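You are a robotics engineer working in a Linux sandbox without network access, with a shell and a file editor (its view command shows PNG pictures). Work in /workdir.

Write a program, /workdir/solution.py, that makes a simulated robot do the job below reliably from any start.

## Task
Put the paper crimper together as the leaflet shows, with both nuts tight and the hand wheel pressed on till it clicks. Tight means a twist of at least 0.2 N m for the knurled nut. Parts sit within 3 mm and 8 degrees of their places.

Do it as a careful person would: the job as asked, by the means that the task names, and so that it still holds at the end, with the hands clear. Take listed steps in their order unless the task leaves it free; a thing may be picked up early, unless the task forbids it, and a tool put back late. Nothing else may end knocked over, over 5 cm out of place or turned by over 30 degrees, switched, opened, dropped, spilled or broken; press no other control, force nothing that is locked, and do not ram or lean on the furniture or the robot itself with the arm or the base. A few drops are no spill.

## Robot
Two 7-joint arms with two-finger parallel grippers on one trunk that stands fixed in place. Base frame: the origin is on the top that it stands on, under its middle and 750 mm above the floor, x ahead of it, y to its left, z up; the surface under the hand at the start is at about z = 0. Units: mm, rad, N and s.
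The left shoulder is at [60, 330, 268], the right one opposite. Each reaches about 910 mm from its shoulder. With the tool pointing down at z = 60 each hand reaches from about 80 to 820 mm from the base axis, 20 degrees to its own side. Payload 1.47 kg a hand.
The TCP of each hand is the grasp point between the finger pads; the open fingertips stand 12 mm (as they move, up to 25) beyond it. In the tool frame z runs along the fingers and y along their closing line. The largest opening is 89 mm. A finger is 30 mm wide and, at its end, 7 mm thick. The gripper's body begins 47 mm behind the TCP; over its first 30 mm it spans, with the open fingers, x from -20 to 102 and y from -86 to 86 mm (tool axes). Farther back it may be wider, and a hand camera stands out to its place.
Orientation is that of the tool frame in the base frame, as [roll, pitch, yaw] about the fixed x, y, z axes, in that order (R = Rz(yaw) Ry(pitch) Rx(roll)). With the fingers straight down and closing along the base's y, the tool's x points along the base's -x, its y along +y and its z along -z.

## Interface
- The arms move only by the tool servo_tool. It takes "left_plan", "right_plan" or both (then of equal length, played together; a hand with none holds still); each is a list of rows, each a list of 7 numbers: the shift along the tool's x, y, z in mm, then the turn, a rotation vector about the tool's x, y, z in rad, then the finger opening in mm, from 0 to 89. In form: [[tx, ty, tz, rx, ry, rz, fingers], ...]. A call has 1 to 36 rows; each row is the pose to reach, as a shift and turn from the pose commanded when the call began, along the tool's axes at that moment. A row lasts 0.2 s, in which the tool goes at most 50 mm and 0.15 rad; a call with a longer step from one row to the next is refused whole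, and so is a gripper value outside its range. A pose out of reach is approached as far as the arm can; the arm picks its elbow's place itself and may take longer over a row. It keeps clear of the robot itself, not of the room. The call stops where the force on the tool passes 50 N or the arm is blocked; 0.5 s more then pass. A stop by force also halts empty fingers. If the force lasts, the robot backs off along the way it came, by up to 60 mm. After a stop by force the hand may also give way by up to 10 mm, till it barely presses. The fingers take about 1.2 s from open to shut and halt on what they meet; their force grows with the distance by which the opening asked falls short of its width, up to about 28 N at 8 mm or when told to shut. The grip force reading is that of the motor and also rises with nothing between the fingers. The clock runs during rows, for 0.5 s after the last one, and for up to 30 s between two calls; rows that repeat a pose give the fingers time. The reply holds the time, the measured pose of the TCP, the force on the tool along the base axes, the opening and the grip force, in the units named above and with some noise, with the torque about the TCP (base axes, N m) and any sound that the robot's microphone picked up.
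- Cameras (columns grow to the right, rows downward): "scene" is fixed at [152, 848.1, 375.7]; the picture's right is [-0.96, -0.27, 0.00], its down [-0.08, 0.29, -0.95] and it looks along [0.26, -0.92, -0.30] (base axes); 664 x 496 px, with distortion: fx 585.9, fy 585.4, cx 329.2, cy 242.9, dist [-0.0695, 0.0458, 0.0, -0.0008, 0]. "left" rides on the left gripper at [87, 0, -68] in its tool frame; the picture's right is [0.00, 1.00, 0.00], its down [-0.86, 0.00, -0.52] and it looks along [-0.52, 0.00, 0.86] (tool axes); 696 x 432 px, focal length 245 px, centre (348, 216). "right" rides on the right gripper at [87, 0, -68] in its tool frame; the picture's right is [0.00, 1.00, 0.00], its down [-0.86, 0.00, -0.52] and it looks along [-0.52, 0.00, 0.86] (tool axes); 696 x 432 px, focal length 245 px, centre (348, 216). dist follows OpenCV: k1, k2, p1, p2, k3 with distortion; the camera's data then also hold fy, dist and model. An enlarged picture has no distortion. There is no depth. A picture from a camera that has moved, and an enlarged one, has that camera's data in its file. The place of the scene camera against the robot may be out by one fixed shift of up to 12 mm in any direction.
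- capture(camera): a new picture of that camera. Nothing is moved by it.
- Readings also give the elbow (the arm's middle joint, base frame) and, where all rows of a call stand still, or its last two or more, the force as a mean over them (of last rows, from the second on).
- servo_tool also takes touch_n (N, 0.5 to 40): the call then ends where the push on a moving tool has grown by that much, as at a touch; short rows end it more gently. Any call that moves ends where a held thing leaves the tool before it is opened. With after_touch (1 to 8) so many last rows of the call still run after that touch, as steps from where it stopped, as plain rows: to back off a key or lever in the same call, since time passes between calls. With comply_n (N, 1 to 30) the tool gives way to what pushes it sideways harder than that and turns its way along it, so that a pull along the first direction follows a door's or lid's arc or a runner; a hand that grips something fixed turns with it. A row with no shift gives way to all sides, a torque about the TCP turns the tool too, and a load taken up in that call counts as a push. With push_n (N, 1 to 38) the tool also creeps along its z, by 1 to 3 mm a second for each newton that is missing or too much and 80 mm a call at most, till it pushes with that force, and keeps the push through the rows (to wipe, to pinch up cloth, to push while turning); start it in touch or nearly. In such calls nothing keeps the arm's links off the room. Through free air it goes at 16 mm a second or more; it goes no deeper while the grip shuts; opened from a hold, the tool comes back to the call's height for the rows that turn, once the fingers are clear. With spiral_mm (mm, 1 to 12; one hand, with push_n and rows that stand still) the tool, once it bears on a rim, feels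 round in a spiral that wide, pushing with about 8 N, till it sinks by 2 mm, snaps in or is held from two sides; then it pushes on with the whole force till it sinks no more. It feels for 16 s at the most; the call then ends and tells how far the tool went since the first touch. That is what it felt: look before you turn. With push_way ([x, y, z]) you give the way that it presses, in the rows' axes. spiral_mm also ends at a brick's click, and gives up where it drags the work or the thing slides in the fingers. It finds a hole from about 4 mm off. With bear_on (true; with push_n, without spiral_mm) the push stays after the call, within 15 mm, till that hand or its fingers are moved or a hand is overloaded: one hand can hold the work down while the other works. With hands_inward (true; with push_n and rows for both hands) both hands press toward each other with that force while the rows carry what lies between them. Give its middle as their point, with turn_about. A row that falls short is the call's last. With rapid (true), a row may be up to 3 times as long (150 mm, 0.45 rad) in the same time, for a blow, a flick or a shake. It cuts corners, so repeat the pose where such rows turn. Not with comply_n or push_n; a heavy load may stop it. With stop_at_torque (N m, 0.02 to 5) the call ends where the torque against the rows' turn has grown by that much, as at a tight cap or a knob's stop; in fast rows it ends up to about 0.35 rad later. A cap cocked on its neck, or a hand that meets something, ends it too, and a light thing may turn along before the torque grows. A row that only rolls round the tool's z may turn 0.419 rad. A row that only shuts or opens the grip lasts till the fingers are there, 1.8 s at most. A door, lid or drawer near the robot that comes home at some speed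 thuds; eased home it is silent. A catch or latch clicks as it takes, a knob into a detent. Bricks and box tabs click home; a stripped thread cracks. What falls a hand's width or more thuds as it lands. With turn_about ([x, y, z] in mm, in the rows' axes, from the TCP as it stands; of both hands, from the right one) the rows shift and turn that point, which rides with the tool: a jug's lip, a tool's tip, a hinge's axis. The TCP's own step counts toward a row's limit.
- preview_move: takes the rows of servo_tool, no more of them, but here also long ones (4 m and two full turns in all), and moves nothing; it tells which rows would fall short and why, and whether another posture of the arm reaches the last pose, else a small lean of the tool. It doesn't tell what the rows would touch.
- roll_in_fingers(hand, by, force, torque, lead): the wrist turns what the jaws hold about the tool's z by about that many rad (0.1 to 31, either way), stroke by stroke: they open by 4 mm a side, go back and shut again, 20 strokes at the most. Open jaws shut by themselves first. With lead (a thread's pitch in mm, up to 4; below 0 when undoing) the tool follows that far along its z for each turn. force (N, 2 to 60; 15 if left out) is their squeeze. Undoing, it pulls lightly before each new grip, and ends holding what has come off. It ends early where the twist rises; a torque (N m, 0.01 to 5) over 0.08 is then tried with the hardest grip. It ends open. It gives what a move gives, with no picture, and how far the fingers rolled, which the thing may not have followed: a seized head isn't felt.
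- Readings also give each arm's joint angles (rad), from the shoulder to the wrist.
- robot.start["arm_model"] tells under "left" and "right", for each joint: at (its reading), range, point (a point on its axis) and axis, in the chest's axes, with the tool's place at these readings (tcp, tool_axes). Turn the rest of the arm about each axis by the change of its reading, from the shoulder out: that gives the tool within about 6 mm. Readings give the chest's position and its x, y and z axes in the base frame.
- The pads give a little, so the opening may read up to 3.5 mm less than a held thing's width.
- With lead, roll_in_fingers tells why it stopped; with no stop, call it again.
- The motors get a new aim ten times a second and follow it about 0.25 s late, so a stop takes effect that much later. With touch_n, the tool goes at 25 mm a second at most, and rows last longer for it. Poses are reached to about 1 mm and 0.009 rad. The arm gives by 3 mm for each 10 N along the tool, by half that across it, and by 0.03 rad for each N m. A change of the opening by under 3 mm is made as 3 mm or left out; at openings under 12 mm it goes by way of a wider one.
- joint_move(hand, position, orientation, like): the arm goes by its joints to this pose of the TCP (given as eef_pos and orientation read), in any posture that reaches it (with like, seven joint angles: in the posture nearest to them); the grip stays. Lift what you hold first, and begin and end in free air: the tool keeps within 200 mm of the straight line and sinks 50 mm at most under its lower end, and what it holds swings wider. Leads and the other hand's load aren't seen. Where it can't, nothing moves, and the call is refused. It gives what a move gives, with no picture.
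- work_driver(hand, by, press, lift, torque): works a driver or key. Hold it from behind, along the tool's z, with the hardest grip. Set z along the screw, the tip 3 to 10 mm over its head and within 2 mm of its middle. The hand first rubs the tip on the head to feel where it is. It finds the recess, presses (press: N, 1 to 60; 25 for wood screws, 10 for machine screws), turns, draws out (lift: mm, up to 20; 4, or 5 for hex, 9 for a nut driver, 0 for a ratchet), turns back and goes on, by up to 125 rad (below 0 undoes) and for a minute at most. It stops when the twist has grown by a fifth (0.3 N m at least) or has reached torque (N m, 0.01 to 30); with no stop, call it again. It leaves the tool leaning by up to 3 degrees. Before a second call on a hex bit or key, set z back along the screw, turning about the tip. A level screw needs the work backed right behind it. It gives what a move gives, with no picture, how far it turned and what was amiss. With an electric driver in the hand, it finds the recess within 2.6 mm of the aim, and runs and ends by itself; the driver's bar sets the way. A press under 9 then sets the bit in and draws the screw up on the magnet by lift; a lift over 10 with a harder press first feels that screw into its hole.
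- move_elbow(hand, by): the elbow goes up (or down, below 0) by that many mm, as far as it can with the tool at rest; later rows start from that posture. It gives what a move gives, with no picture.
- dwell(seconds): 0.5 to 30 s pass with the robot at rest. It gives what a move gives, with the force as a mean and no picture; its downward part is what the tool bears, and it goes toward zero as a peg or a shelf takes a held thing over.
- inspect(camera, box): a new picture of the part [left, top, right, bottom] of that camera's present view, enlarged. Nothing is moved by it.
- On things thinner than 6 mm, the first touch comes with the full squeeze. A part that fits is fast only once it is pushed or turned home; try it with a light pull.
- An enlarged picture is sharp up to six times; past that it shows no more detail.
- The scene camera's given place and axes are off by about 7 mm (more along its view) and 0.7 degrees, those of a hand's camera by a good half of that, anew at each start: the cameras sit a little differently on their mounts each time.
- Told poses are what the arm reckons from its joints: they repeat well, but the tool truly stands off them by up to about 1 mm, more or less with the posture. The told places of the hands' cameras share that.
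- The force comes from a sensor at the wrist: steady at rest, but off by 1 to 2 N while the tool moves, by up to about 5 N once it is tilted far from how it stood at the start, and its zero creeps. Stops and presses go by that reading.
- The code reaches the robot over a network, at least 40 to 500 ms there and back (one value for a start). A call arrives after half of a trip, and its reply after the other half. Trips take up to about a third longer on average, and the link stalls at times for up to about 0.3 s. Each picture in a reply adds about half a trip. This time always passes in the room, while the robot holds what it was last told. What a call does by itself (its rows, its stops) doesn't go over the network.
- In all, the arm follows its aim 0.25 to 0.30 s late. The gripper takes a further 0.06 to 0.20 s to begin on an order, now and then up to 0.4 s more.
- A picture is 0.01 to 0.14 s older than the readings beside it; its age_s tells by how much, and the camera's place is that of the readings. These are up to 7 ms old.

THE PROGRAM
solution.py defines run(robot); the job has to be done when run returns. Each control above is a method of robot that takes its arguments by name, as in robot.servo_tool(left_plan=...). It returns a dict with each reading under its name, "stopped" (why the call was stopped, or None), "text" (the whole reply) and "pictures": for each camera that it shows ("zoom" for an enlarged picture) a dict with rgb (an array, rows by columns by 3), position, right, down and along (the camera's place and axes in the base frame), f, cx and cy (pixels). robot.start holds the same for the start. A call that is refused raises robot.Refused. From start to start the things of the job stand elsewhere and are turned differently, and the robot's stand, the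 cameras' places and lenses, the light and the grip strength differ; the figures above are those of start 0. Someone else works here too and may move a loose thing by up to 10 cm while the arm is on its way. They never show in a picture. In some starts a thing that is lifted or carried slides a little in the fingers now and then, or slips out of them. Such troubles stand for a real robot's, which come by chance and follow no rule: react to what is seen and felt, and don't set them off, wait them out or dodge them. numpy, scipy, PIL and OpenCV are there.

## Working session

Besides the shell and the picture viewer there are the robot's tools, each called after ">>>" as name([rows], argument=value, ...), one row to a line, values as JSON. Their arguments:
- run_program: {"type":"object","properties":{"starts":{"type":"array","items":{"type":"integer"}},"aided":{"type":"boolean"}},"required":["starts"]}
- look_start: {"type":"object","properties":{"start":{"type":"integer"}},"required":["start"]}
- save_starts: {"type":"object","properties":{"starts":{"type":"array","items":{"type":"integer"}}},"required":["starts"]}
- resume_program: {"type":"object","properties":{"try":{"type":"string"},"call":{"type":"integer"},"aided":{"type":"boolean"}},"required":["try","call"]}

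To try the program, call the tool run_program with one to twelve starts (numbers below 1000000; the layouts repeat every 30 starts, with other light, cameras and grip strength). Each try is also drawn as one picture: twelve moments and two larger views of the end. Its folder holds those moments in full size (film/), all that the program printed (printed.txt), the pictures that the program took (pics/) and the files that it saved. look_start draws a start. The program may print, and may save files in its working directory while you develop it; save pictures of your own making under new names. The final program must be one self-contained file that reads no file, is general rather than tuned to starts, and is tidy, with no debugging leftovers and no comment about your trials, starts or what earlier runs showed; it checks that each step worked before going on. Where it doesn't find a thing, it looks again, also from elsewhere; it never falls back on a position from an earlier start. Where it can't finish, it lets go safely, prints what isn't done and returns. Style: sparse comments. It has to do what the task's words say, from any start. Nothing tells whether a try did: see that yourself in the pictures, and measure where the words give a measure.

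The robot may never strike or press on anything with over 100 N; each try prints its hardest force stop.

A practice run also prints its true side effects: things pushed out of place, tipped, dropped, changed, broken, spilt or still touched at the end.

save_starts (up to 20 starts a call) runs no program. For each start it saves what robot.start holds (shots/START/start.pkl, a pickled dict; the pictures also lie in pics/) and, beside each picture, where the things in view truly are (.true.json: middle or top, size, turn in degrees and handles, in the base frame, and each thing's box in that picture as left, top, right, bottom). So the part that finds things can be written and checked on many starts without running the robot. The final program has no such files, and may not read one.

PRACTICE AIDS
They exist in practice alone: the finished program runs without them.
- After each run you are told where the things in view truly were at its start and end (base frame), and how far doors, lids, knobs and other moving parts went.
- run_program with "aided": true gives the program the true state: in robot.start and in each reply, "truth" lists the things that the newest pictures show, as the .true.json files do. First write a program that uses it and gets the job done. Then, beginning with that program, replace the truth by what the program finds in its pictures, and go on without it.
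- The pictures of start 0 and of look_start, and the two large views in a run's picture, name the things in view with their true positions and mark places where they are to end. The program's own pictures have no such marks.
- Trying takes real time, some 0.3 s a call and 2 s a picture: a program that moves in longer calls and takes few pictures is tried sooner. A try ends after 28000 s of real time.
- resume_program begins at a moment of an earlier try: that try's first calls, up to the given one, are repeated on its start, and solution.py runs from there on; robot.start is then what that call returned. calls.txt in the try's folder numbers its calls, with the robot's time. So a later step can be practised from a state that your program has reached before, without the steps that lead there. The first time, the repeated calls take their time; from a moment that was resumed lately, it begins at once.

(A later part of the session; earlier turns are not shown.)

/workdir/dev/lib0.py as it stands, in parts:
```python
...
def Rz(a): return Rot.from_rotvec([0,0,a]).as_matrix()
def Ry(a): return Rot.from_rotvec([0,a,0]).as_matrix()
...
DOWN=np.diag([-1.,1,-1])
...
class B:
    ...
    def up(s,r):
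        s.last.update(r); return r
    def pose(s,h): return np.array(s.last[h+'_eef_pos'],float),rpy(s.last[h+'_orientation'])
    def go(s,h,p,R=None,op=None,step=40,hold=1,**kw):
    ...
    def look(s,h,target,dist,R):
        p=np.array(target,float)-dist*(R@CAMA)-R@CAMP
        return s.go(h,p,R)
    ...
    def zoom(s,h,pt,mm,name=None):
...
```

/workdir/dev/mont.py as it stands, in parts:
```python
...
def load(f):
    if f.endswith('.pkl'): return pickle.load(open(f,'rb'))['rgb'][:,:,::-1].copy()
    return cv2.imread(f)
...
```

View /workdir/pics/all_b.png

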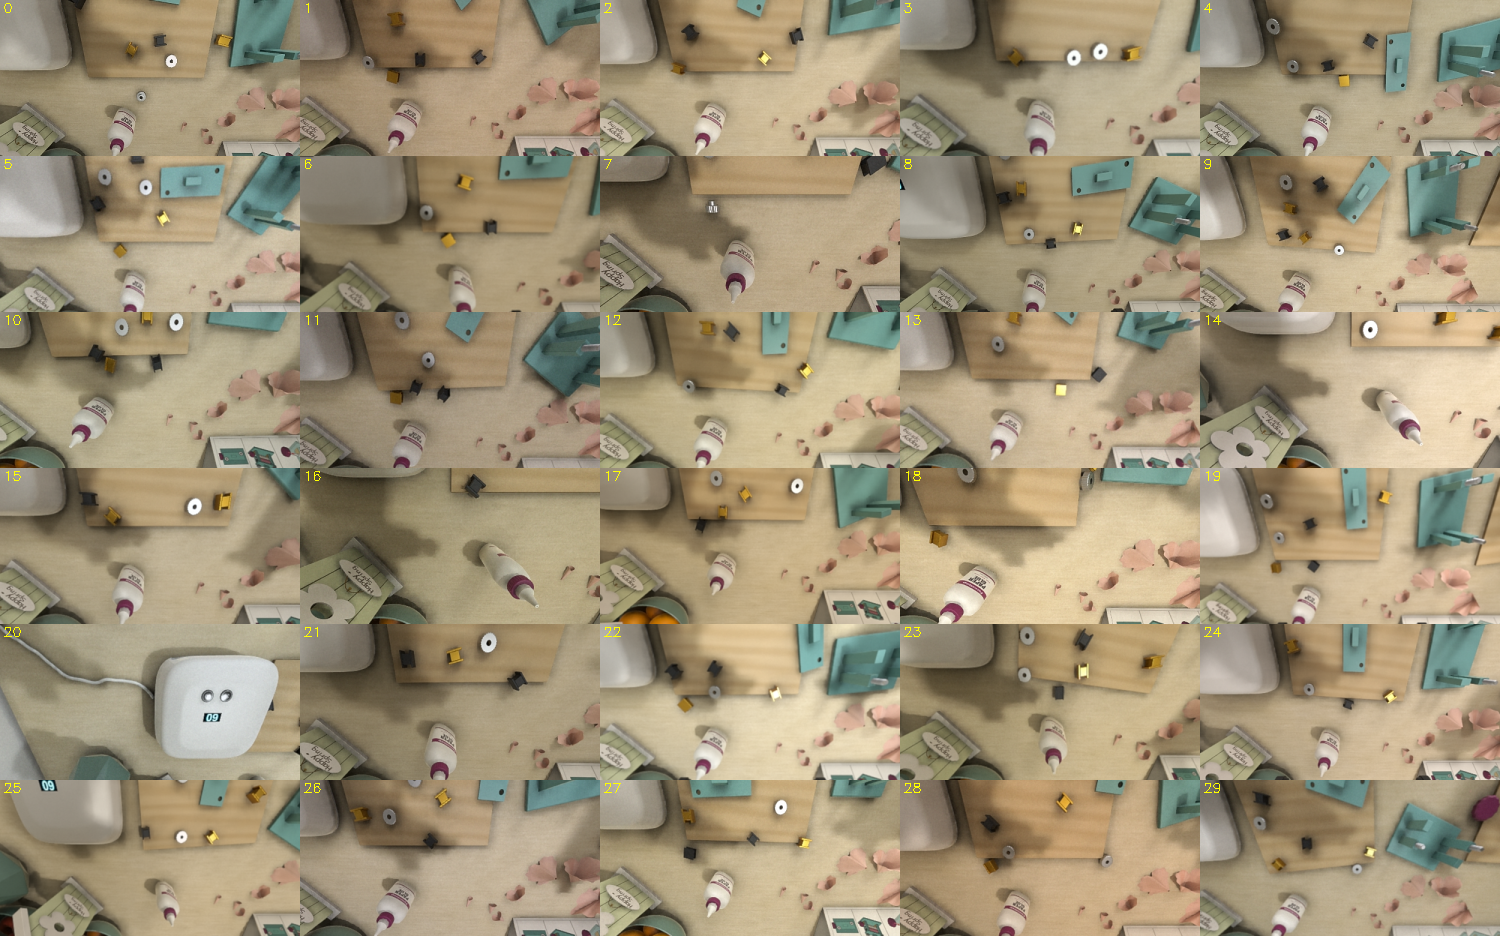

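View /workdir/runs/006_start0/film.png

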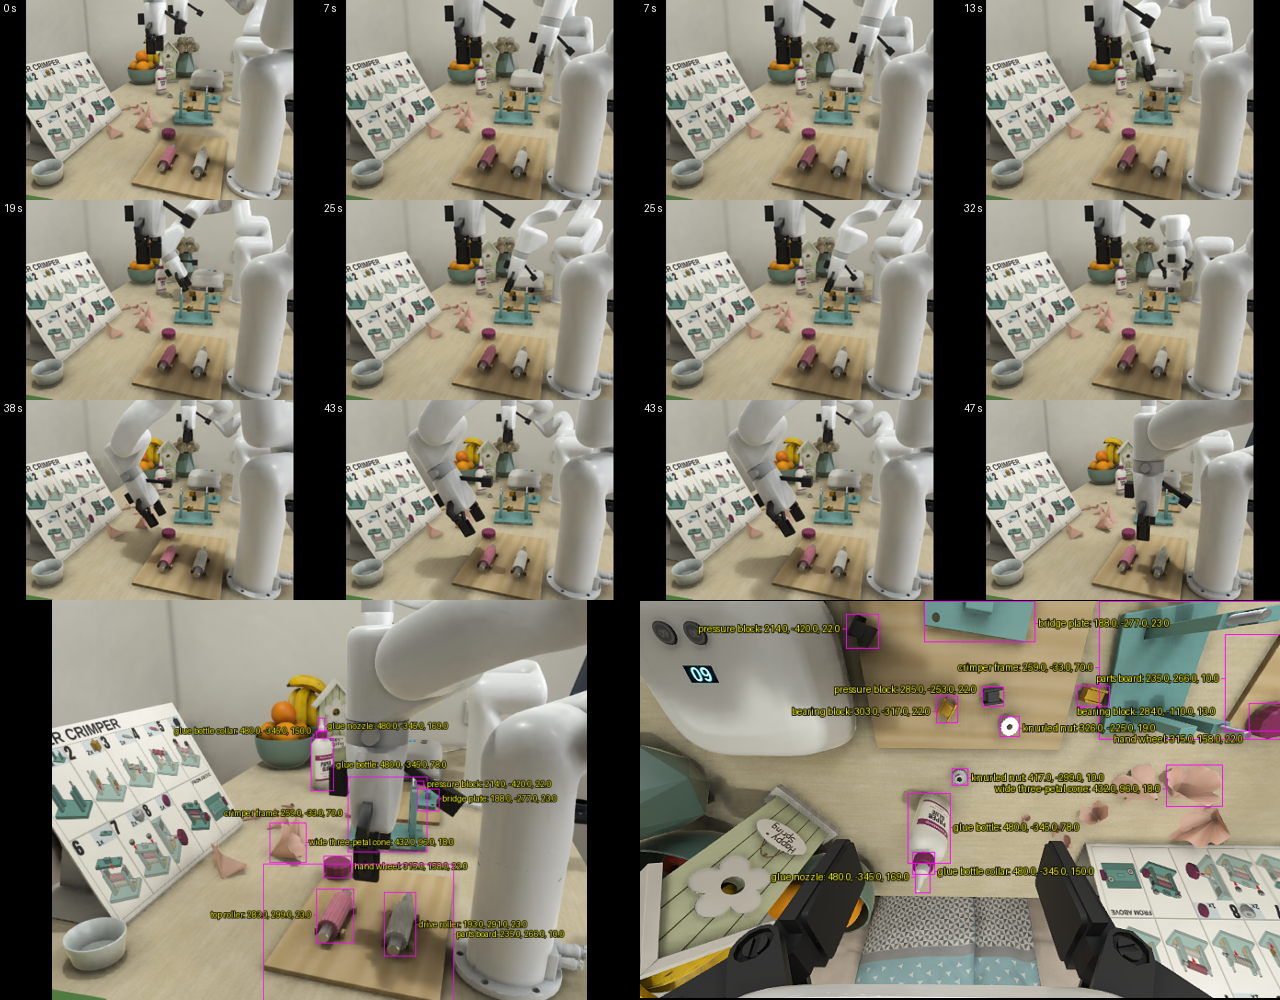

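```bash
cd /workdir; python3 - <<'E'
import pickle,numpy as np
from scipy.spatial.transform import Rotation as Rot
np.set_printoptions(precision=3,suppress=True)
for h in('left','right'):
    A=[]
    for s in range(30):
        d=pickle.load(open(f'shots/{s}/start.pkl','rb')); P=d['pictures'][h]
        R=Rot.from_euler('xyz',d[h+'_orientation']).as_matrix()
        A.append(np.r_[R.T@(P['position']-d[h+'_eef_pos']),R.T@P['along'],R.T@P['right']])
    print(np.mean(A,0),np.std(A,0))
for s in range(30):
    d=pickle.load(open(f'shots/{s}/start.pkl','rb'))
    print(s,np.round(d['left_eef_pos']),np.round(d['left_orientation'],1),np.round(d['left_joint angles'],1),np.round(d['right_eef_pos']),np.round(d['right_orientation'],1),np.round(d['right_joint angles'],1))
E
cat > dev/e1.py <<'E'
def run(robot):
    b=B(robot)
    def lk(h,t,dist,yaw,pitch,mm,name):
        R=Rz(yaw)@Ry(pitch)@DOWN
        r=b.look(h,t,dist,R)
        b.up(robot.dwell(seconds=0.5))
        print(name,r['stopped'],b.pose(h)[0],b.last[h+'_joint angles'])
        b.zoom(h,t,mm,name)
    F=[259,-33,80]
    b.go('left',[300,330,300],Rz(0.5)@DOWN)
    k=0
    b.go('right',[300,-130,300],Rz(-0.5)@DOWN)
    for yaw,pitch in((0,0.5),(0,0.0),(-0.8,0.5),(-0.8,-0.3),(-1.6,0.4),(-1.6,-0.3),(-2.4,0.1),(-3.1,0.5),(-3.1,-0.1),(-3.9,0.3),(-4.6,0.4),(-4.6,-0.2)):
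        lk('right',F,250,yaw,pitch,80,f'fr{k:02d}'); k+=1
    b.go('right',[300,-130,300],Rz(-3.1)@DOWN)
    for nm,t,mm,ds in(('bb',[303,-317,22],26,170),('pb',[285,-253,22],26,170),('nut',[326,-225,19],26,170),('br',[188,-277,23],55,220)):
        b.go('right',[300,-270,200],Rz(-3.1)@DOWN)
        for j,(yaw,pitch) in enumerate(((-3.1,0.5),(-3.1,-0.3),(-2.2,0),(-1.6,-0.3),(-3.0,0.0),(-4.2,-0.3))):
            lk('right',t,ds,yaw,pitch,mm,f'{nm}{j}')
    b.go('right',[300,-130,300],Rz(-3.1)@DOWN)
    b.go('right',[330,-100,250],Rz(-1.57)@DOWN)
    b.go('right',[330,-100,200],Rz(-1.57)@DOWN)
    for op in(89,46,20):
        b.go('right',[330,-100,200],op=op,hold=6)
        b.go('left',[330,150,200],Rz(1.57)@DOWN,op=op,hold=6)
        pickle.dump(robot.capture(camera='right')['pictures']['right'],open(f'fing{op}.pkl','wb'))
        p,R=b.pose('left')
        b.go('right',[330,-100,200],Rz(-1.57)@DOWN)
        P=robot.inspect(camera='scene',box=[200,50,450,300])
E
cat dev/lib0.py dev/e1.py > solution.py
```

```text
[ 86.748  -0.054 -67.152  -0.517  -0.      0.856  -0.      1.     -0.   ] [0.943 0.979 0.326 0.001 0.001 0.    0.001 0.    0.001]
[ 86.581   0.017 -67.563  -0.517  -0.      0.856  -0.      1.      0.   ] [0.224 0.231 0.155 0.001 0.001 0.001 0.001 0.    0.001]
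0 [388.  60. 290.] [3.1 0.  3.1] [ 0.7 -0.2 -0.   2.1 -0.   1.3 -2.5] [ 368. -282.  337.] [3.1 0.  3.1] [ 1.2 -0.8 -0.7  2.2 -0.5  1.6 -2.4]
1 [377. 104. 352.] [3.1 0.  3.1] [ 0.9 -0.3 -0.2  2.  -0.1  1.5 -2.5] [ 398. -235.  330.] [-3.1  0.  -3.1] [ 1.3 -0.7 -0.8  2.1 -0.4  1.5 -2.4]
2 [492.  96. 289.] [-3.1  0.  -3.1] [ 0.2  0.   0.3  1.8 -0.   1.3 -2.6] [ 389. -250.  336.] [-3.1  0.   3.1] [ 1.3 -0.7 -0.7  2.2 -0.4  1.6 -2.4]
3 [380.  95. 359.] [3.1 0.  3.1] [ 0.8 -0.3 -0.2  1.9 -0.   1.5 -2.5] [ 418. -333.  270.] [-3.1  0.  -3.1] [-1.  -0.6  0.8  2.3  0.4  1.3  2.7]
4 [448. 114. 263.] [3.1 0.  3.1] [ 0.5 -0.1  0.   2.1  0.   1.2 -2.6] [ 378. -267.  332.] [ 3.1  0.  -3.1] [ 1.3 -0.8 -0.7  2.2 -0.5  1.6 -2.4]
5 [318.  40. 367.] [-3.1  0.   3.1] [ 0.7 -0.3  0.1  1.9  0.   1.5 -2.3] [ 351. -302.  335.] [-3.1  0.   3.1] [ 1.2 -0.9 -0.7  2.3 -0.5  1.7 -2.4]
6 [462.  33. 236.] [-3.1  0.  -3.1] [ 0.4  0.1  0.2  1.9 -0.   1.1 -2.5] [ 381. -374.  291.] [3.1 0.  3.1] [-0.9 -0.7  0.6  2.3  0.3  1.4  2.7]
7 [373. 118. 306.] [ 3.1 -0.   3.1] [ 0.9 -0.4 -0.3  2.2 -0.1  1.3 -2.4] [ 462. -326.  266.] [3.1 0.  3.1] [ 1.2 -0.6 -1.   2.2 -0.5  1.3 -2.7]
8 [386.  69. 289.] [ 3.1  0.  -3.1] [ 0.7 -0.2 -0.   2.1 -0.   1.3 -2.5] [ 346. -308.  338.] [-3.1  0.  -3.1] [ 1.2 -1.  -0.7  2.3 -0.6  1.7 -2.4]
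9 [388.  53. 298.] [-3.1  0.   3.1] [ 0.6 -0.2  0.1  2.   0.   1.3 -2.5] [ 338. -198.  350.] [3.1 0.  3.1] [ 1.1 -0.7 -0.4  2.2 -0.3  1.6 -2.4]
10 [441. 141. 258.] [3.1 0.  3.1] [ 0.7 -0.2 -0.2  2.1 -0.   1.2 -2.6] [ 442. -227.  317.] [ 3.1 -0.  -3.1] [ 1.7 -0.8 -1.   2.  -0.6  1.6 -2.3]
11 [389.  43. 307.] [-3.1  0.  -3.1] [ 0.6 -0.1  0.1  2.   0.   1.3 -2.4] [ 385. -256.  305.] [-3.1 -0.   3.1] [ 1.3 -0.8 -0.8  2.3 -0.5  1.5 -2.4]
12 [616. 101. 277.] [-3.1  0.   3.1] [ 0.   0.5  0.5  1.3 -0.2  1.4 -2.6] [ 387. -254.  315.] [3.1 0.  3.1] [ 1.3 -0.8 -0.7  2.2 -0.5  1.5 -2.4]
13 [462.  27. 317.] [-3.1  0.  -3.1] [ 0.4  0.1  0.2  1.7 -0.   1.4 -2.5] [ 394. -243.  344.] [-3.1  0.   3.1] [ 1.3 -0.7 -0.7  2.1 -0.4  1.6 -2.4]
14 [389.  43. 336.] [ 3.1  0.  -3.1] [ 0.6 -0.1  0.1  1.9  0.   1.4 -2.4] [ 468. -443.  292.] [-3.1  0.   3.1] [-1.1 -0.3  0.8  2.1  0.2  1.3  2.7]
15 [462.  19. 334.] [-3.1  0.   3.1] [ 0.5  0.1  0.2  1.6 -0.   1.4 -2.5] [ 421. -304.  287.] [-3.1  0.  -3.1] [ 1.1 -0.6 -0.8  2.2 -0.5  1.4 -2.6]
16 [387.  61. 281.] [3.1 0.  3.1] [ 0.7 -0.2 -0.   2.1 -0.   1.2 -2.5] [ 477. -437.  258.] [-3.1  0.   3.1] [-1.1 -0.2  0.8  2.1  0.2  1.2  2.8]
17 [383.  78. 307.] [3.1 0.  3.1] [ 0.8 -0.2 -0.1  2.1 -0.   1.3 -2.5] [ 431. -277.  364.] [-3.1  0.  -3.1] [ 1.5 -0.8 -0.9  2.  -0.6  1.7 -2.4]
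18 [368. 135. 320.] [-3.1  0.  -3.1] [ 1.1 -0.4 -0.4  2.2 -0.2  1.4 -2.4] [ 422. -190.  273.] [-3.1  0.   3.1] [ 1.4 -0.5 -0.9  2.2 -0.4  1.3 -2.4]
19 [389.  48. 325.] [-3.1  0.   3.1] [ 0.6 -0.2  0.1  1.9  0.   1.4 -2.4] [ 324. -220.  360.] [-3.1  0.   3.1] [ 1.1 -0.7 -0.4  2.2 -0.3  1.6 -2.4]
20 [388.  50. 314.] [3.1 0.  3.1] [ 0.6 -0.2  0.1  2.   0.   1.3 -2.4] [ 250. -682.  285.] [-3.1  0.  -3.1] [-1.  -0.3 -0.1  2.1 -0.   1.3  2.1]
21 [387.  59. 324.] [-3.1 -0.  -3.1] [ 0.6 -0.2  0.1  2.   0.   1.4 -2.5] [ 421. -328.  266.] [ 3.1  0.  -3.1] [-1.  -0.6  0.8  2.3  0.5  1.3  2.7]
22 [390.  32. 301.] [3.1 0.  3.1] [ 0.6 -0.1  0.2  2.   0.   1.3 -2.4] [ 390. -249.  318.] [-3.1  0.  -3.1] [ 1.3 -0.7 -0.7  2.2 -0.5  1.5 -2.4]
23 [536.  29. 297.] [-3.1  0.   3.1] [ 0.2  0.3  0.5  1.5 -0.2  1.4 -2.5] [ 433. -356.  295.] [-3.1  0.   3.1] [-1.  -0.5  0.7  2.2  0.3  1.4  2.8]
24 [519.  78. 352.] [-3.1  0.  -3.1] [ 0.1  0.2  0.5  1.5 -0.1  1.5 -2.6] [ 363. -287.  361.] [3.1 0.  3.1] [ 1.3 -0.9 -0.7  2.1 -0.5  1.7 -2.4]
25 [317.  46. 367.] [ 3.1  0.  -3.1] [ 0.7 -0.3  0.1  2.   0.   1.5 -2.3] [ 383. -394.  365.] [-3.1  0.  -3.1] [-1.  -0.6  0.5  2.1  0.3  1.6  2.6]
26 [453.  96. 280.] [-3.1  0.  -3.1] [ 0.5 -0.1  0.1  2.   0.   1.2 -2.6] [ 405. -223.  312.] [ 3.1  0.  -3.1] [ 1.4 -0.6 -0.8  2.2 -0.4  1.5 -2.4]
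27 [388.  54. 279.] [-3.1  0.   3.1] [ 0.7 -0.2  0.   2.1  0.   1.2 -2.4] [ 416. -274.  358.] [-3.1 -0.   3.1] [ 1.5 -0.8 -0.9  2.  -0.6  1.7 -2.4]
28 [374. 116. 324.] [3.1 0.  3.1] [ 1.1 -0.4 -0.4  2.1 -0.1  1.4 -2.4] [ 378. -266.  301.] [3.1 0.  3.1] [ 1.3 -0.8 -0.7  2.3 -0.5  1.5 -2.4]
29 [380.  92. 353.] [-3.1  0.   3.1] [ 0.8 -0.3 -0.2  2.  -0.   1.4 -2.5] [ 345. -185.  357.] [3.1 0.  3.1] [ 1.1 -0.6 -0.4  2.2 -0.2  1.5 -2.4]
```

>>> run_program(starts=[0])

```text
start 0: the program ran to its end; ended at 168 s after 133 calls; force stops 0; side effects: none; picture: runs/007_start0/film.png
truly, at the start (base frame, mm): crimper frame middle [259.0, -33.0, 70.0], turned -172.0 degrees; bearing block middle [284.0, -110.0, 13.0], turned -12.0 degrees; pressure block middle [285.0, -253.0, 22.0], turned -172.0 degrees; bearing block middle [303.0, -317.0, 22.0], turned -120.0 degrees; pressure block middle [214.0, -420.0, 22.0], turned -132.0 degrees; drive roller middle [193.0, 291.0, 23.0], turned 178.0 degrees; top roller middle [283.0, 299.0, 23.0], turned 178.0 degrees; bridge plate middle [188.0, -277.0, 23.0], turned -97.0 degrees; knurled nut middle [417.0, -299.0, 10.0], turned -124.0 degrees; knurled nut middle [326.0, -225.0, 19.0], turned -115.0 degrees; hand wheel middle [315.0, 158.0, 22.0], turned 60.0 degrees; glue nozzle middle [480.0, -345.0, 169.0], turned to 120.0 degrees (shut 0.0, open 120.0); glue bottle collar middle [480.0, -345.0, 150.0], turned -128.0 degrees; wide three-petal cone middle [432.0, 96.0, 18.0], its own corners [[397.0, 130.0, 16.0], [405.0, 57.0, 9.0], [423.0, 57.0, 30.0], [458.0, 102.0, 3.0]], 49% lying open; narrow three-petal cone middle [429.0, 14.0, 27.0], its own corners [[403.0, 43.0, 2.0], [417.0, -24.0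, 2.0], [454.0, -14.0, 2.0], [460.0, 41.0, 1.0]], 67% lying open; glue bottle middle [480.0, -345.0, 78.0], turned -128.0 degrees
truly, at the end (base frame, mm): crimper frame middle [259.0, -33.0, 70.0], turned -172.0 degrees; bearing block middle [284.0, -110.0, 13.0], turned -12.0 degrees; pressure block middle [285.0, -253.0, 22.0], turned -172.0 degrees; bearing block middle [303.0, -317.0, 22.0], turned -120.0 degrees; pressure block middle [214.0, -420.0, 22.0], turned -132.0 degrees; drive roller middle [193.0, 291.0, 23.0], turned 178.0 degrees; top roller middle [283.0, 299.0, 23.0], turned 178.0 degrees; bridge plate middle [188.0, -277.0, 23.0], turned -97.0 degrees; knurled nut middle [417.0, -299.0, 10.0], turned -124.0 degrees; knurled nut middle [326.0, -225.0, 19.0], turned -115.0 degrees; hand wheel middle [315.0, 158.0, 22.0], turned 60.0 degrees; wide three-petal cone middle [432.0, 96.0, 18.0], its own corners [[397.0, 130.0, 16.0], [405.0, 57.0, 9.0], [423.0, 57.0, 30.0], [458.0, 102.0, 3.0]], 49% lying open; narrow three-petal cone middle [429.0, 14.0, 27.0], its own corners [[403.0, 43.0, 2.0], [417.0, -24.0, 2.0], [454.0, -14.0, 2.0], [460.0, 41.0, 1.0]], 67% lying open; parts board middle [235.0, 266.0, 10.0], turned -92.0 degrees; wide two-petal cone middle [496.0, -36.0, 11.0], its own corners [[466.0, -28.0, 23.0], [486.0, -63.0, 1.0], [497.0, -70.0, 15.0], [514.0, -21.0, 4.0]], 47% lying open; flattened three-petal cone middle [509.0, 186.0, 12.0], its own corners [[501.0, 207.0, 1.0], [474.0, 158.0, 0.0], [560.0, 142.0, 5.0], [505.0, 208.0, 3.0]], 62% lying open
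truly, parts that move: glue nozzle turns from 0 (shut) to 120 (open) degrees: 120 at the start, 120 to 120 on the way, 120 at the end
8.5] [1.192, -0.363, -0.199, 2.419, -0.113, 0.984, 0.319]
fr07 None [227.1 -34.5 228.3] [0.97, -0.616, 0.325, 2.67, -0.365, 0.913, 1.419]
fr08 None [316.  -30.  221.2] [0.955, -0.19, -0.124, 2.251, 0.058, 1.147, 0.766]
fr09 None [257.2 -32.1 231.8] [0.934, -0.311, 0.202, 2.346, -0.236, 1.21, 1.974]
fr10 None [257.1 -15.  230.4] [0.852, -0.054, 0.284, 2.073, -0.192, 1.466, 2.646]
fr11 None [ 266.6 -103.7  214.3] [0.827, -0.667, -0.093, 2.693, 0.122, 1.002, 2.147]
bb0 None [ 279.1 -302.2  129.2] [1.047, -2.012, -1.012, 3.159, -1.29, 1.824, 0.929]
bb1 None [ 327.1 -316.4   95.3] [1.566, -1.464, -1.34, 2.543, -1.077, 1.784, 0.972]
bb2 None [ 303.5 -315.4   99.6] [1.319, -1.705, -1.22, 2.85, -1.271, 1.801, 0.098]
bb3 None [ 303.8 -293.4   95.8] [1.716, -1.496, -1.22, 2.77, -1.267, 1.92, -0.187]
bb4 None [ 304.3 -316.9   98.9] [1.271, -1.599, -1.216, 2.857, -1.237, 1.696, 0.859]
bb5 None [ 314.5 -337.9   95.7] [1.134, -1.506, -1.353, 2.707, -1.052, 1.541, 1.772]
pb0 None [ 266.4 -258.6  126.6] [1.367, -2.018, -0.986, 3.163, -1.323, 1.909, 1.215]
pb1 None [ 308.8 -252.2   95.5] [1.768, -1.59, -1.332, 2.562, -1.094, 1.833, 1.22]
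pb2 None [ 286.7 -252.3   99.2] [1.553, -1.676, -1.211, 2.871, -1.255, 1.765, 0.358]
pb3 None [ 284.9 -228.7   95.8] [2.002, -1.463, -1.243, 2.717, -1.211, 1.902, 0.058]
pb4 None [ 286.2 -253.    99.8] [1.504, -1.559, -1.201, 2.875, -1.206, 1.653, 1.114]
pb5 None [ 296.7 -273.5   95.3] [1.258, -1.517, -1.342, 2.798, -1.061, 1.475, 1.974]
nut0 None [ 293.5 -233.2  106.6] [1.388, -1.759, -1.169, 3.156, -1.567, 1.656, 1.311]
nut1 None [ 349.9 -223.6   93. ] [1.922, -1.494, -1.384, 2.423, -1.105, 1.745, 1.21]
nut2 None [ 327.3 -224.4   96.7] [1.772, -1.66, -1.276, 2.716, -1.333, 1.773, 0.414]
nut3 None [ 326.5 -200.7   92.4] [2.166, -1.475, -1.314, 2.552, -1.288, 1.934, 0.059]
nut4 None [ 327.1 -225.2   95.9] [1.733, -1.567, -1.281, 2.728, -1.306, 1.679, 1.189]
nut5 None [ 337.8 -246.    92.6] [1.506, -1.569, -1.396, 2.656, -1.148, 1.501, 2.086]
br0 None [ 215.9 -274.5  166.2] [1.354, -2.002, -0.497, 3.131, -0.799, 1.922, 1.19]
br1 None [ 249.  -274.5  129.6] [1.513, -1.489, -1.147, 2.74, -0.873, 1.782, 1.147]
br2 None [ 204.4 -255.2  143.1] [1.501, -1.792, -0.841, 3.005, -0.867, 1.881, 0.459]
br3 None [ 189.4 -215.5  129.6] [2.053, -1.396, -0.99, 2.852, -0.885, 1.848, 0.278]
br4 None [ 214.9 -273.2  143.2] [1.274, -1.689, -0.813, 3.018, -0.827, 1.772, 1.038]
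br5 None [ 218.3 -330.2  129.9] [0.744, -1.621, -1.061, 2.953, -0.777, 1.686, 1.677]
```

```bash
cd /workdir; cat > dev/v0.py <<'E'
import numpy as np, cv2, pickle
from scipy.spatial.transform import Rotation as Rot
np.set_printoptions(precision=3,suppress=True,linewidth=160)
X,Y,Z=np.eye(3)
def rot(v): return cv2.Rodrigues(np.asarray(v,float))[0]
def rotvec(R): return Rot.from_matrix(R).as_rotvec()
def unit(v): return v/np.maximum(np.linalg.norm(v,axis=-1,keepdims=True),1e-9)
def pose(p=(0,0,0),R=np.eye(3)):
    T=np.eye(4); T[:3,:3]=R; T[:3,3]=p; return T
def inv(T): return pose(-T[:3,:3].T@T[:3,3],T[:3,:3].T)
def app(T,P): return np.asarray(P,float)@T[:3,:3].T+T[:3,3]
def nudge(T,d): return pose(T[:3,3]+d[:3],rot(d[3:6])@T[:3,:3])
class View:
    def __init__(s,P):
        U,_,V=np.linalg.svd(np.c_[P['right'],P['down'],P['along']])
        s.told=pose(P['position'],U@V); s.T=s.told
        s.f=P['f']; s.c=np.array([P['cx'],P['cy']]); s.rgb=P['rgb']
        lab=cv2.cvtColor(P['rgb'].astype(np.float32)/255,cv2.COLOR_RGB2Lab)
        lab[...,0]=14*np.sqrt(lab[...,0]+3)
        s.lab=cv2.GaussianBlur(lab*np.float32([1,1.5,1.5]),(0,0),0.8)
        s.size=np.array(s.rgb.shape[1::-1])
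    def proj(s,P):
        q=(P-s.T[:3,3])@s.T[:3,:3]
        return s.c-OFF+s.f*q[...,:2]/q[...,2:],q
OFF=0.5
class Model:
    def __init__(s,boxes=(),cyls=(),holes=(),step=2.5,ref=None):
        s.boxes=np.array(boxes,float).reshape(-1,7); s.cyls=np.array(cyls,float).reshape(-1,6); s.holes=np.array(holes,float).reshape(-1,4)
        ref=ref or s
        E=[];k=0
        def add(p,t,a,b,r):
            n=len(p); E.append(np.c_[p,np.broadcast_to(t,(n,3)),np.broadcast_to(a,(n,3)),np.broadcast_to(b,(n,3)),np.full(n,r),np.full(n,k)])
        def along(L):
            n=max(2,int(L/step)); return ((np.arange(n)+.5)/n*2-1)[:,None]*(1-min(.3,2/L))
        def ring(r):
            a=np.linspace(0,2*np.pi,max(16,int(7*r/step)),endpoint=False)
            return np.c_[np.cos(a),np.sin(a),0*a]
        I=np.eye(3)
        for b,b0 in zip(s.boxes,ref.boxes):
            c,h,r=b[:3],b[3:6]/2-b[6],b[6]
            for i in range(3):
                j,l=(i+1)%3,(i+2)%3
                for u in(-1,1):
                    for v in(-1,1):
                        add(c+u*h[j]*I[j]+v*h[l]*I[l]+along(b0[3+i])*h[i]*I[i],I[i],u*I[j],v*I[l],r)
            k+=1
        for (x,y,z0,z1,R,r),c0 in zip(s.cyls,ref.cyls):
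            n=ring(c0[4])
            for z,u in((z0+r,-1),(z1-r,1)): add([x,y,z]+n*(R-r),np.cross(Z,n),n,u*Z,r)
            for u in(-1,1): add([x,y,(z0+z1)/2]+along(c0[3]-c0[2])*Z*((z1-z0)/2-r),u*Z,0*Z,0*Z,R)
            k+=1
        for (x,y,z,R),h0 in zip(s.holes,ref.holes):
            n=ring(abs(h0[3])); add([x,y,z]+n*abs(R),np.cross(Z,n),np.sign(R)*Z,np.sign(R)*Z,0); k+=1
        E=np.vstack(E); s.p,s.t,s.a,s.b,s.r,s.id=E[:,:3],E[:,3:6],E[:,6:9],E[:,9:12],E[:,12:13],E[:,13].astype(int)
        s.side=(np.abs(s.a).sum(1)==0)
    def points(s,o):
        v=unit(o-s.p); fa=(s.a*v).sum(1); fb=(s.b*v).sum(1)
        m=unit(np.cross(s.t,v)); mid=s.a+s.b
        m*=np.where((m*mid).sum(1)<0,-1,1)[:,None]
        crease=(fa>0.08)&(fb>0.08)
        m[crease]=unit(mid[crease])
        return s.p+s.r*m,(np.maximum(fa,fb)>0.08)|s.side,crease
    def hides(s,P,o,grow=-0.35):
        d=o-P; d[np.abs(d)<1e-6]=1e-6
        hid=np.zeros(len(P),bool)
        if len(s.boxes):
            c=(s.boxes[:,:3]-P[:,None])/d[:,None]; h=(s.boxes[:,3:6]/2+grow-0.3*s.boxes[:,6:])/np.abs(d[:,None])
            lo=(c-h).max(2); hi=(c+h).min(2)
            hid|=((lo<hi)&(hi>0)).any(1)
        if len(s.cyls):
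            e=P[:,None,:2]-s.cyls[:,:2]; a=(d[:,:2]**2).sum(1)[:,None]; b=(e*d[:,None,:2]).sum(2)
            sh=grow-0.3*s.cyls[:,5]
            D=b*b-a*((e*e).sum(2)-(s.cyls[:,4]+sh)**2); q=np.sqrt(np.maximum(D,0))
            z0=(s.cyls[:,2]-sh-P[:,2:])/d[:,2:]; z1=(s.cyls[:,3]+sh-P[:,2:])/d[:,2:]
            lo=np.maximum((-b-q)/a,np.minimum(z0,z1)); hi=np.minimum((-b+q)/a,np.maximum(z0,z1))
            hid|=((D>0)&(lo<hi)&(hi>0)).any(1)
        return hid
def match(m,T,v,L,others=()):
    o=app(inv(T),v.T[:3,3]); P,ok,cr=m.points(o)
    idx=np.flatnonzero(ok); idx=idx[~m.hides(P[idx],o)]
    W=app(T,P[idx]); uv,q=v.proj(W)
    ok=(q[:,2]>20)&(uv>3).all(1)&(uv<v.size-4).all(1)
    for m2,T2 in others:
        Ti=inv(T2); ok&=~m2.hides(app(Ti,W),app(Ti,v.T[:3,3]),1.0)
    idx,W,uv,q=idx[ok],W[ok],uv[ok],q[ok]
    if not len(idx): return None
    t=v.proj(W+0.1*m.t[idx]@T[:3,:3].T)[0]-uv
    t=unit(t); n=np.c_[-t[:,1],t[:,0]]
    Lp=int(np.clip(L*v.f/q[:,2].mean(),3,60))
    k=np.arange(-Lp-2,Lp+3)
    G=(uv[:,None,None]+k[:,None,None]*n[:,None,None]+np.array([-3,-1,1,3])[:,None]*t[:,None,None]).astype(np.float32).reshape(len(idx),-1,2)
    pr=cv2.remap(v.lab,G,None,cv2.INTER_LINEAR,borderMode=cv2.BORDER_REPLICATE).reshape(len(idx),len(k),4,3).mean(2)
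    g=np.linalg.norm(pr[:,2:]-pr[:,:-2],axis=2)/2
    mid=g[:,1:-1]; pk=(mid>=g[:,:-2])&(mid>g[:,2:])
    sc=pk*mid/(mid+4)*np.exp(-0.5*(k[2:-2]/(0.7*Lp))**2)
    j=sc.argmax(1); i=np.arange(len(j))
    a,b,c=g[i,j],g[i,j+1],g[i,j+2]
    d=k[2:-2][j]+np.clip(0.5*(a-c)/np.minimum(a-2*b+c,-1e-6),-.5,.5)
    w=pk[i,j]*b*b/(b*b+2.0**2)*np.where(cr[idx]&(m.r[idx,0]>0),0.25,1)
    return dict(idx=idx,W=W,uv=uv,q=q,n=n,d=d,w=w,cr=cr[idx],g=b)
def grad(v,M):
    q,n=M['q'],M['n']
    return np.c_[n,-(n*q[:,:2]).sum(1)/q[:,2]]@v.T[:3,:3].T
def fit(m,T,views,Ls=(8,8,5,5,3,3,2,1.2,1.2,.7,.7),others=(),damp=(30,30,30,.3,.3,.3)):
    for L in Ls:
        J=[];r=[];w=[]
        for v in views:
            M=match(m,T,v,L,others)
            if M is None: continue
            g=grad(v,M); J.append(np.c_[g,np.cross(M['W']-T[:3,3],g)]); r.append(M['d']*M['q'][:,2]/v.f); w.append(M['w'])
        J,r,w=np.vstack(J),np.concatenate(r),np.concatenate(w); x=np.zeros(6)
        for s in(1,.5,.3,.2):
            u=w/(1+((r-J@x)/(s*L))**2)**2
            x=np.linalg.solve((J.T*u)@J+np.diag(L*L/np.square(damp)),(J.T*u)@r)
        T=nudge(T,x)
    return T,float((w*np.exp(-.5*((r-J@x)/.25)**2)).sum()/len(w))
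def draw(v,items,sc=1):
    im=cv2.resize(v.rgb[:,:,::-1].copy(),None,fx=sc,fy=sc,interpolation=cv2.INTER_CUBIC)
    for m,T in items:
        M=match(m,T,v,1)
        if M is None: continue
        for p,c in zip(M['uv'],M['cr']): cv2.circle(im,tuple(((p+.5)*sc-.5).round().astype(int)),1,(255,0,255) if c else (0,0,255),-1)
    return im
def sheet(ims,nc,name,sc=1):
    ims=[cv2.resize(i,None,fx=sc,fy=sc,interpolation=cv2.INTER_AREA) for i in ims]
    while len(ims)%nc: ims.append(ims[0]*0)
    cv2.imwrite('/workdir/pics/'+name+'.png',np.vstack([np.hstack(ims[i:i+nc]) for i in range(0,len(ims),nc)]))
def load(f): return View(pickle.load(open(f,'rb')))
def joint(items,mount=np.zeros(6),Ls=(2,2,1.2,1.2,.7,.7,.5,.5),vsig=(.3,.002),free_mount=True,verbose=True):
    """items: [fn,params,T,views]; refines params, poses, mount and per-view offsets"""
    views=[v for it in items for v in it[3]]
    off={id(v):np.zeros(6) for v in views}; mount=mount.copy()
    refs=[it[0](it[1],None) for it in items]
    def setv():
        for v in views: v.T=nudge(v.told@pose(mount[:3],rot(mount[3:])),off[id(v)])
    base=6+6*len(views); N=base+sum(6+len(it[1]) for it in items)
    for L in Ls:
        setv(); Js=[];r=[];w=[];b=base
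        for it,ref in zip(items,refs):
            fn,pa,T,vs=it; m=fn(pa,ref); ms=[fn(pa+0.01*e,ref) for e in np.eye(len(pa))]
            for v in vs:
                M=match(m,T,v,L)
                if M is None: continue
                g=grad(v,M); J=np.zeros((len(g),N)); W=M['W']
                cr=np.cross(W-v.T[:3,3],g); k=6+6*views.index(v)
                J[:,:6]=-np.c_[g@v.T[:3,:3],cr@v.T[:3,:3]]; J[:,k:k+6]=-np.c_[g,cr]
                J[:,b:b+6]=np.c_[g,np.cross(W-T[:3,3],g)]
                o=app(inv(T),v.T[:3,3])
                for i,mm in enumerate(ms): J[:,b+6+i]=((app(T,mm.points(o)[0][M['idx']])-W)*g).sum(1)/0.01
                Js.append(J); r.append(M['d']*M['q'][:,2]/v.f); w.append(M['w'])
            b+=6+len(pa)
        J,r,w=np.vstack(Js),np.concatenate(r),np.concatenate(w); x=np.zeros(N)
        pr=np.full(N,1e-2); pr[:6]=1e-4 if free_mount else 1e9; pr[6:base]=np.tile([.3/vsig[0]**2]*3+[.3/vsig[1]**2]*3,len(views))
        x0=np.zeros(N); x0[6:base]=np.concatenate([off[id(v)] for v in views])
        for s in(1,.5,.3,.2):
            u=w/(1+((r-J@x)/(s*L))**2)**2
            x=np.linalg.solve((J.T*u)@J+np.diag(pr),(J.T*u)@r-pr*x0)
        mount+=x[:6]; b=base
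        for i,v in enumerate(views): off[id(v)]+=x[6+6*i:12+6*i]
        for it in items:
            it[2]=nudge(it[2],x[b:b+6]); it[1]=it[1]+x[b+6:b+6+len(it[1])]; b+=6+len(it[1])
    setv()
    if verbose:
        print('mount',mount[:3],np.degrees(mount[3:]),'med res',np.median(np.abs(r-J@x)))
        for it in items: print(it[1],it[2][:3,3],np.degrees(Rot.from_matrix(it[2][:3,:3]).as_euler('xyz')))
    return mount,np.array([off[id(v)] for v in views])
E
cat > dev/f1.py <<'E'
from v0 import *
def frame(p,ref):
    bx,by,bz,px,py,tx,ty,H,sy,sr,r1,r2=p
    B=[[0,0,bz/2,bx,by,bz,r1]]+[[u*px,v*py,H/2+1,tx,ty,H-2,r2] for u in(-1,1) for v in(-1,1)]
    return Model(B,[[u*px,u*sy,H-2,139,sr,1.2] for u in(-1,1)],ref=ref,step=3)
if __name__=='__main__':
  vs=[load(f'../runs/007_start0/fr{k:02d}.pkl') for k in range(12)]
  p=np.array([150,110,10,50,17,12,18,110,17,4,1.5,1.])
  T=pose([259,-33,0],rot([0,0,np.radians(-172)]))
  m=frame(p,None)
  ims=[]
  for v in vs:
    T1,s=fit(m,T,[v]); print(T1[:3,3],np.degrees(rotvec(T1[:3,:3]@T[:3,:3].T)),s)
    ims.append(draw(v,[(m,T1)]))
  sheet(ims[:6],3,'t',.75)
E
cd dev; python3 f1.py
```

```text
[257.272 -36.289   3.568] [ 0.329  0.322 -0.6  ] 0.5586061746021027
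[256.474 -36.201   1.797] [ 0.568 -0.12  -0.437] 0.5662127462128932
[254.996 -32.768   3.487] [ 0.497  0.248 -0.661] 0.5100307502138658
[254.661 -33.58   -0.061] [ 0.284 -0.392 -0.305] 0.453535818515536
[255.677 -28.642   3.641] [ 0.606 -0.086 -0.624] 0.4770599297753389
[255.369 -30.339  -0.478] [-0.095 -0.248 -0.512] 0.4503622132696111
[259.248 -26.524   2.433] [ 0.062 -0.323 -0.469] 0.4797164338951957
[262.5   -26.754   3.693] [ 0.371 -0.39  -0.472] 0.5025995023899842
[263.279 -27.549   1.842] [-0.01  -0.113 -0.481] 0.5444484367816483
[265.241 -30.765   2.899] [ 0.056 -0.18  -0.472] 0.5002143945584
[264.625 -34.489   3.048] [ 0.033 -0.054 -0.564] 0.45919591590169617
[264.25  -31.323   1.472] [-3.015 -1.515 -1.129] 0.22870212524963499
```

View /workdir/pics/t.png

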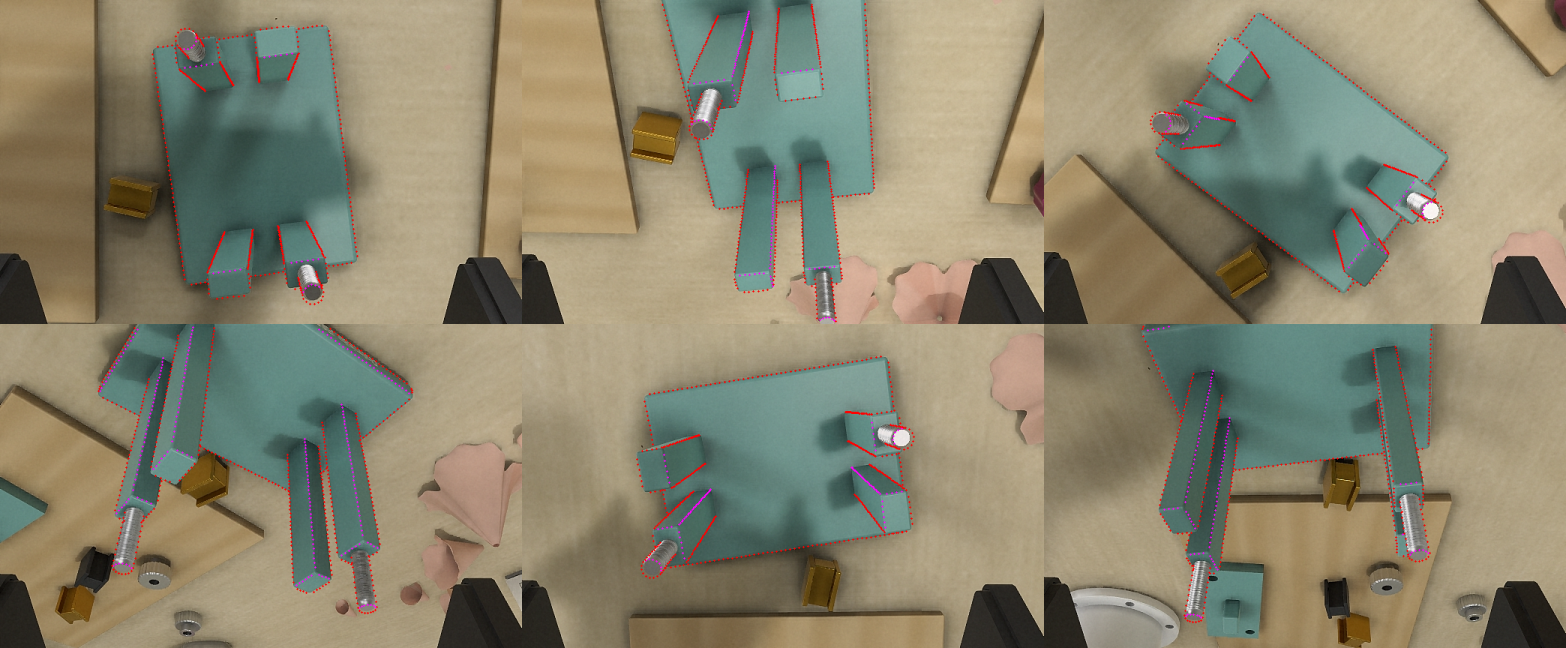

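```bash
cd /workdir/dev; cat > f2.py <<'E'
from v0 import *
def frame(p,ref):
    bx,by,bz,px,py,tx,ty,H,sy,sr,r1,r2,sh,sx=p
    B=[[0,0,bz/2,bx,by,bz,r1]]+[[u*px,v*py,H/2+1,tx,ty,H-2,r2] for u in(-1,1) for v in(-1,1)]
    return Model(B,[[u*sx,u*sy,H-2,sh,sr,1.2] for u in(-1,1)],ref=ref,step=3)
def block(p,ref):
    W,Lf,H,t,wy,r,hw=p
    return Model([[u*(W-t)/2,0,0,t,Lf,H,r] for u in(-1,1)]+[[0,0,0,W-2*t,wy,hw,r]],ref=ref,step=1)
def nut(p,ref):
    R,z,Rc,rh,H,r=p
    return Model([],[[0,0,z-9.5,H-9.5,R,r],[0,0,-9.5,z-9.4,Rc,.5]],[[0,0,H-9.5,rh],[0,0,-9.5,-rh]],ref=ref,step=1)
def bridge(p,ref):
    L,W,t,a,b,h,r,hx,hy,hr=p
    return Model([[0,0,t/2,L,W,t,0.01],[0,0,h/2+1,a,b,h-2,r]],[],[[u*hx,u*hy,t,hr] for u in(-1,1)],ref=ref,step=2)
D='../runs/007_start0/'
if __name__=='__main__':
  vs=[load(D+f'fr{k:02d}.pkl') for k in range(12)]
  p=np.array([150,110,10,50,17,12,18,110,17,4,1.5,1.,139,50])
  T=pose([259,-33,0],rot([0,0,np.radians(-172)]))
  it=[frame,p,T,vs]
  mount,off=joint([it],Ls=(8,8,5,5,3,3,2,2,1.2,1.2,.7,.7))
  print(off[:,:3],np.degrees(off[:,3:]))
  Mt=pose(mount[:3],rot(mount[3:]))
  its=[];ims=[]
  for nm,fn,p,c,yaw in(('bb',block,[20,26,26,3,15,.8,26],[303,-317,22],-120),('pb',block,[20,26,26,3,15,.8,26],[285,-253,22],-172),('nut',nut,[13.2,7,7.5,4.2,19,1],[326,-225,18.5],0),('br',bridge,[128,52,8,32,14,28,1.5,50,17,4.7],[188,-277,9],-97)):
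    vs=[load(D+f'{nm}{k}.pkl') for k in range(6)]
    for v in vs: v.T=v.told@Mt
    p=np.array(p,float);T=pose(c,rot([0,0,np.radians(yaw)]))
    T,s=fit(fn(p,None),T,vs,Ls=(3,3,2,2,1)); it=[fn,p,T,vs]
    _,off=joint([it],mount,free_mount=False,Ls=(1.2,1.2,.7,.7,.5,.5,.4,.4)); print(off[:,:3].T)
    ims+=[draw(v,[(fn(it[1],None),it[2])]) for v in vs[:3]]
  sheet(ims,3,'t',.75)
E
python3 f2.py
```

```text
mount [4.844 0.88  6.557] [-0.353 -0.037 -0.557] med res 0.0645707756138022
[146.703 107.506   9.788  49.003  16.74   11.612  17.296 106.065  16.838   3.887   1.314   0.978 132.024  49.017] [259.955 -31.94    4.354] [  -0.293    0.093 -172.022]
[[-0.029 -0.1    0.006]
 [ 0.074  0.013  0.009]
 [-0.121 -0.096  0.076]
 [ 0.144  0.057  0.111]
 [-0.016  0.019 -0.185]
 [ 0.034  0.238  0.26 ]
 [-0.007 -0.061 -0.105]
 [ 0.019 -0.023 -0.055]
 [-0.08   0.005 -0.042]
 [ 0.031  0.004 -0.006]
 [ 0.027 -0.009  0.076]
 [-0.076 -0.05  -0.145]] [[-0.052  0.052  0.042]
 [-0.024 -0.054  0.   ]
 [-0.039  0.058  0.056]
 [ 0.013 -0.105  0.042]
 [-0.009  0.029  0.022]
 [-0.01  -0.029 -0.017]
 [-0.007 -0.008 -0.002]
 [-0.058 -0.041 -0.052]
 [ 0.013  0.046  0.032]
 [ 0.008 -0.023 -0.038]
 [ 0.009 -0.033  0.003]
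 [-0.076  0.05   0.02 ]]
mount [4.844 0.88  6.557] [-0.353 -0.037 -0.557] med res 0.04966155116610522
[19.153 25.118 25.131  3.264 15.051  0.879 25.491] [ 302.815 -315.901   21.094] [  -0.101    0.092 -120.233]
[[-0.01   0.008 -0.025  0.189 -0.072 -0.09 ]
 [-0.211  0.108  0.07   0.047  0.008 -0.023]
 [-0.022  0.009  0.012  0.001  0.038 -0.039]]
mount [4.844 0.88  6.557] [-0.353 -0.037 -0.557] med res 0.03943409645351051
[18.992 25.171 25.122  3.095 15.179  0.796 25.154] [ 284.674 -252.118   21.357] [  -0.298    0.13  -171.77 ]
[[-0.013  0.036 -0.003  0.101 -0.104 -0.016]
 [ 0.     0.121 -0.072  0.019 -0.002 -0.066]
 [-0.046 -0.008  0.041  0.079  0.095 -0.161]]
mount [4.844 0.88  6.557] [-0.353 -0.037 -0.557] med res 0.10487575361648563
[13.439  6.628  7.832  4.19  18.345  2.265] [ 325.626 -224.23    18.052] [ 0.312  0.227 -5.303]
[[-0.005 -0.018 -0.004  0.069  0.019 -0.063]
 [ 0.061  0.094 -0.039 -0.038  0.014 -0.092]
 [ 0.014  0.004  0.022  0.055 -0.007 -0.088]]
mount [4.844 0.88  6.557] [-0.353 -0.037 -0.557] med res 0.031128858508038953
[125.181  50.738   8.77   31.581  14.068  27.708   2.748  48.831  16.79    4.619] [ 187.651 -275.499    8.684] [ -0.234   0.277 -97.253]
[[-0.259  0.163  0.113  0.259 -0.056 -0.22 ]
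 [ 0.001  0.012 -0.06   0.077  0.045 -0.076]
 [-0.111  0.128  0.063  0.01  -0.048 -0.041]]
```

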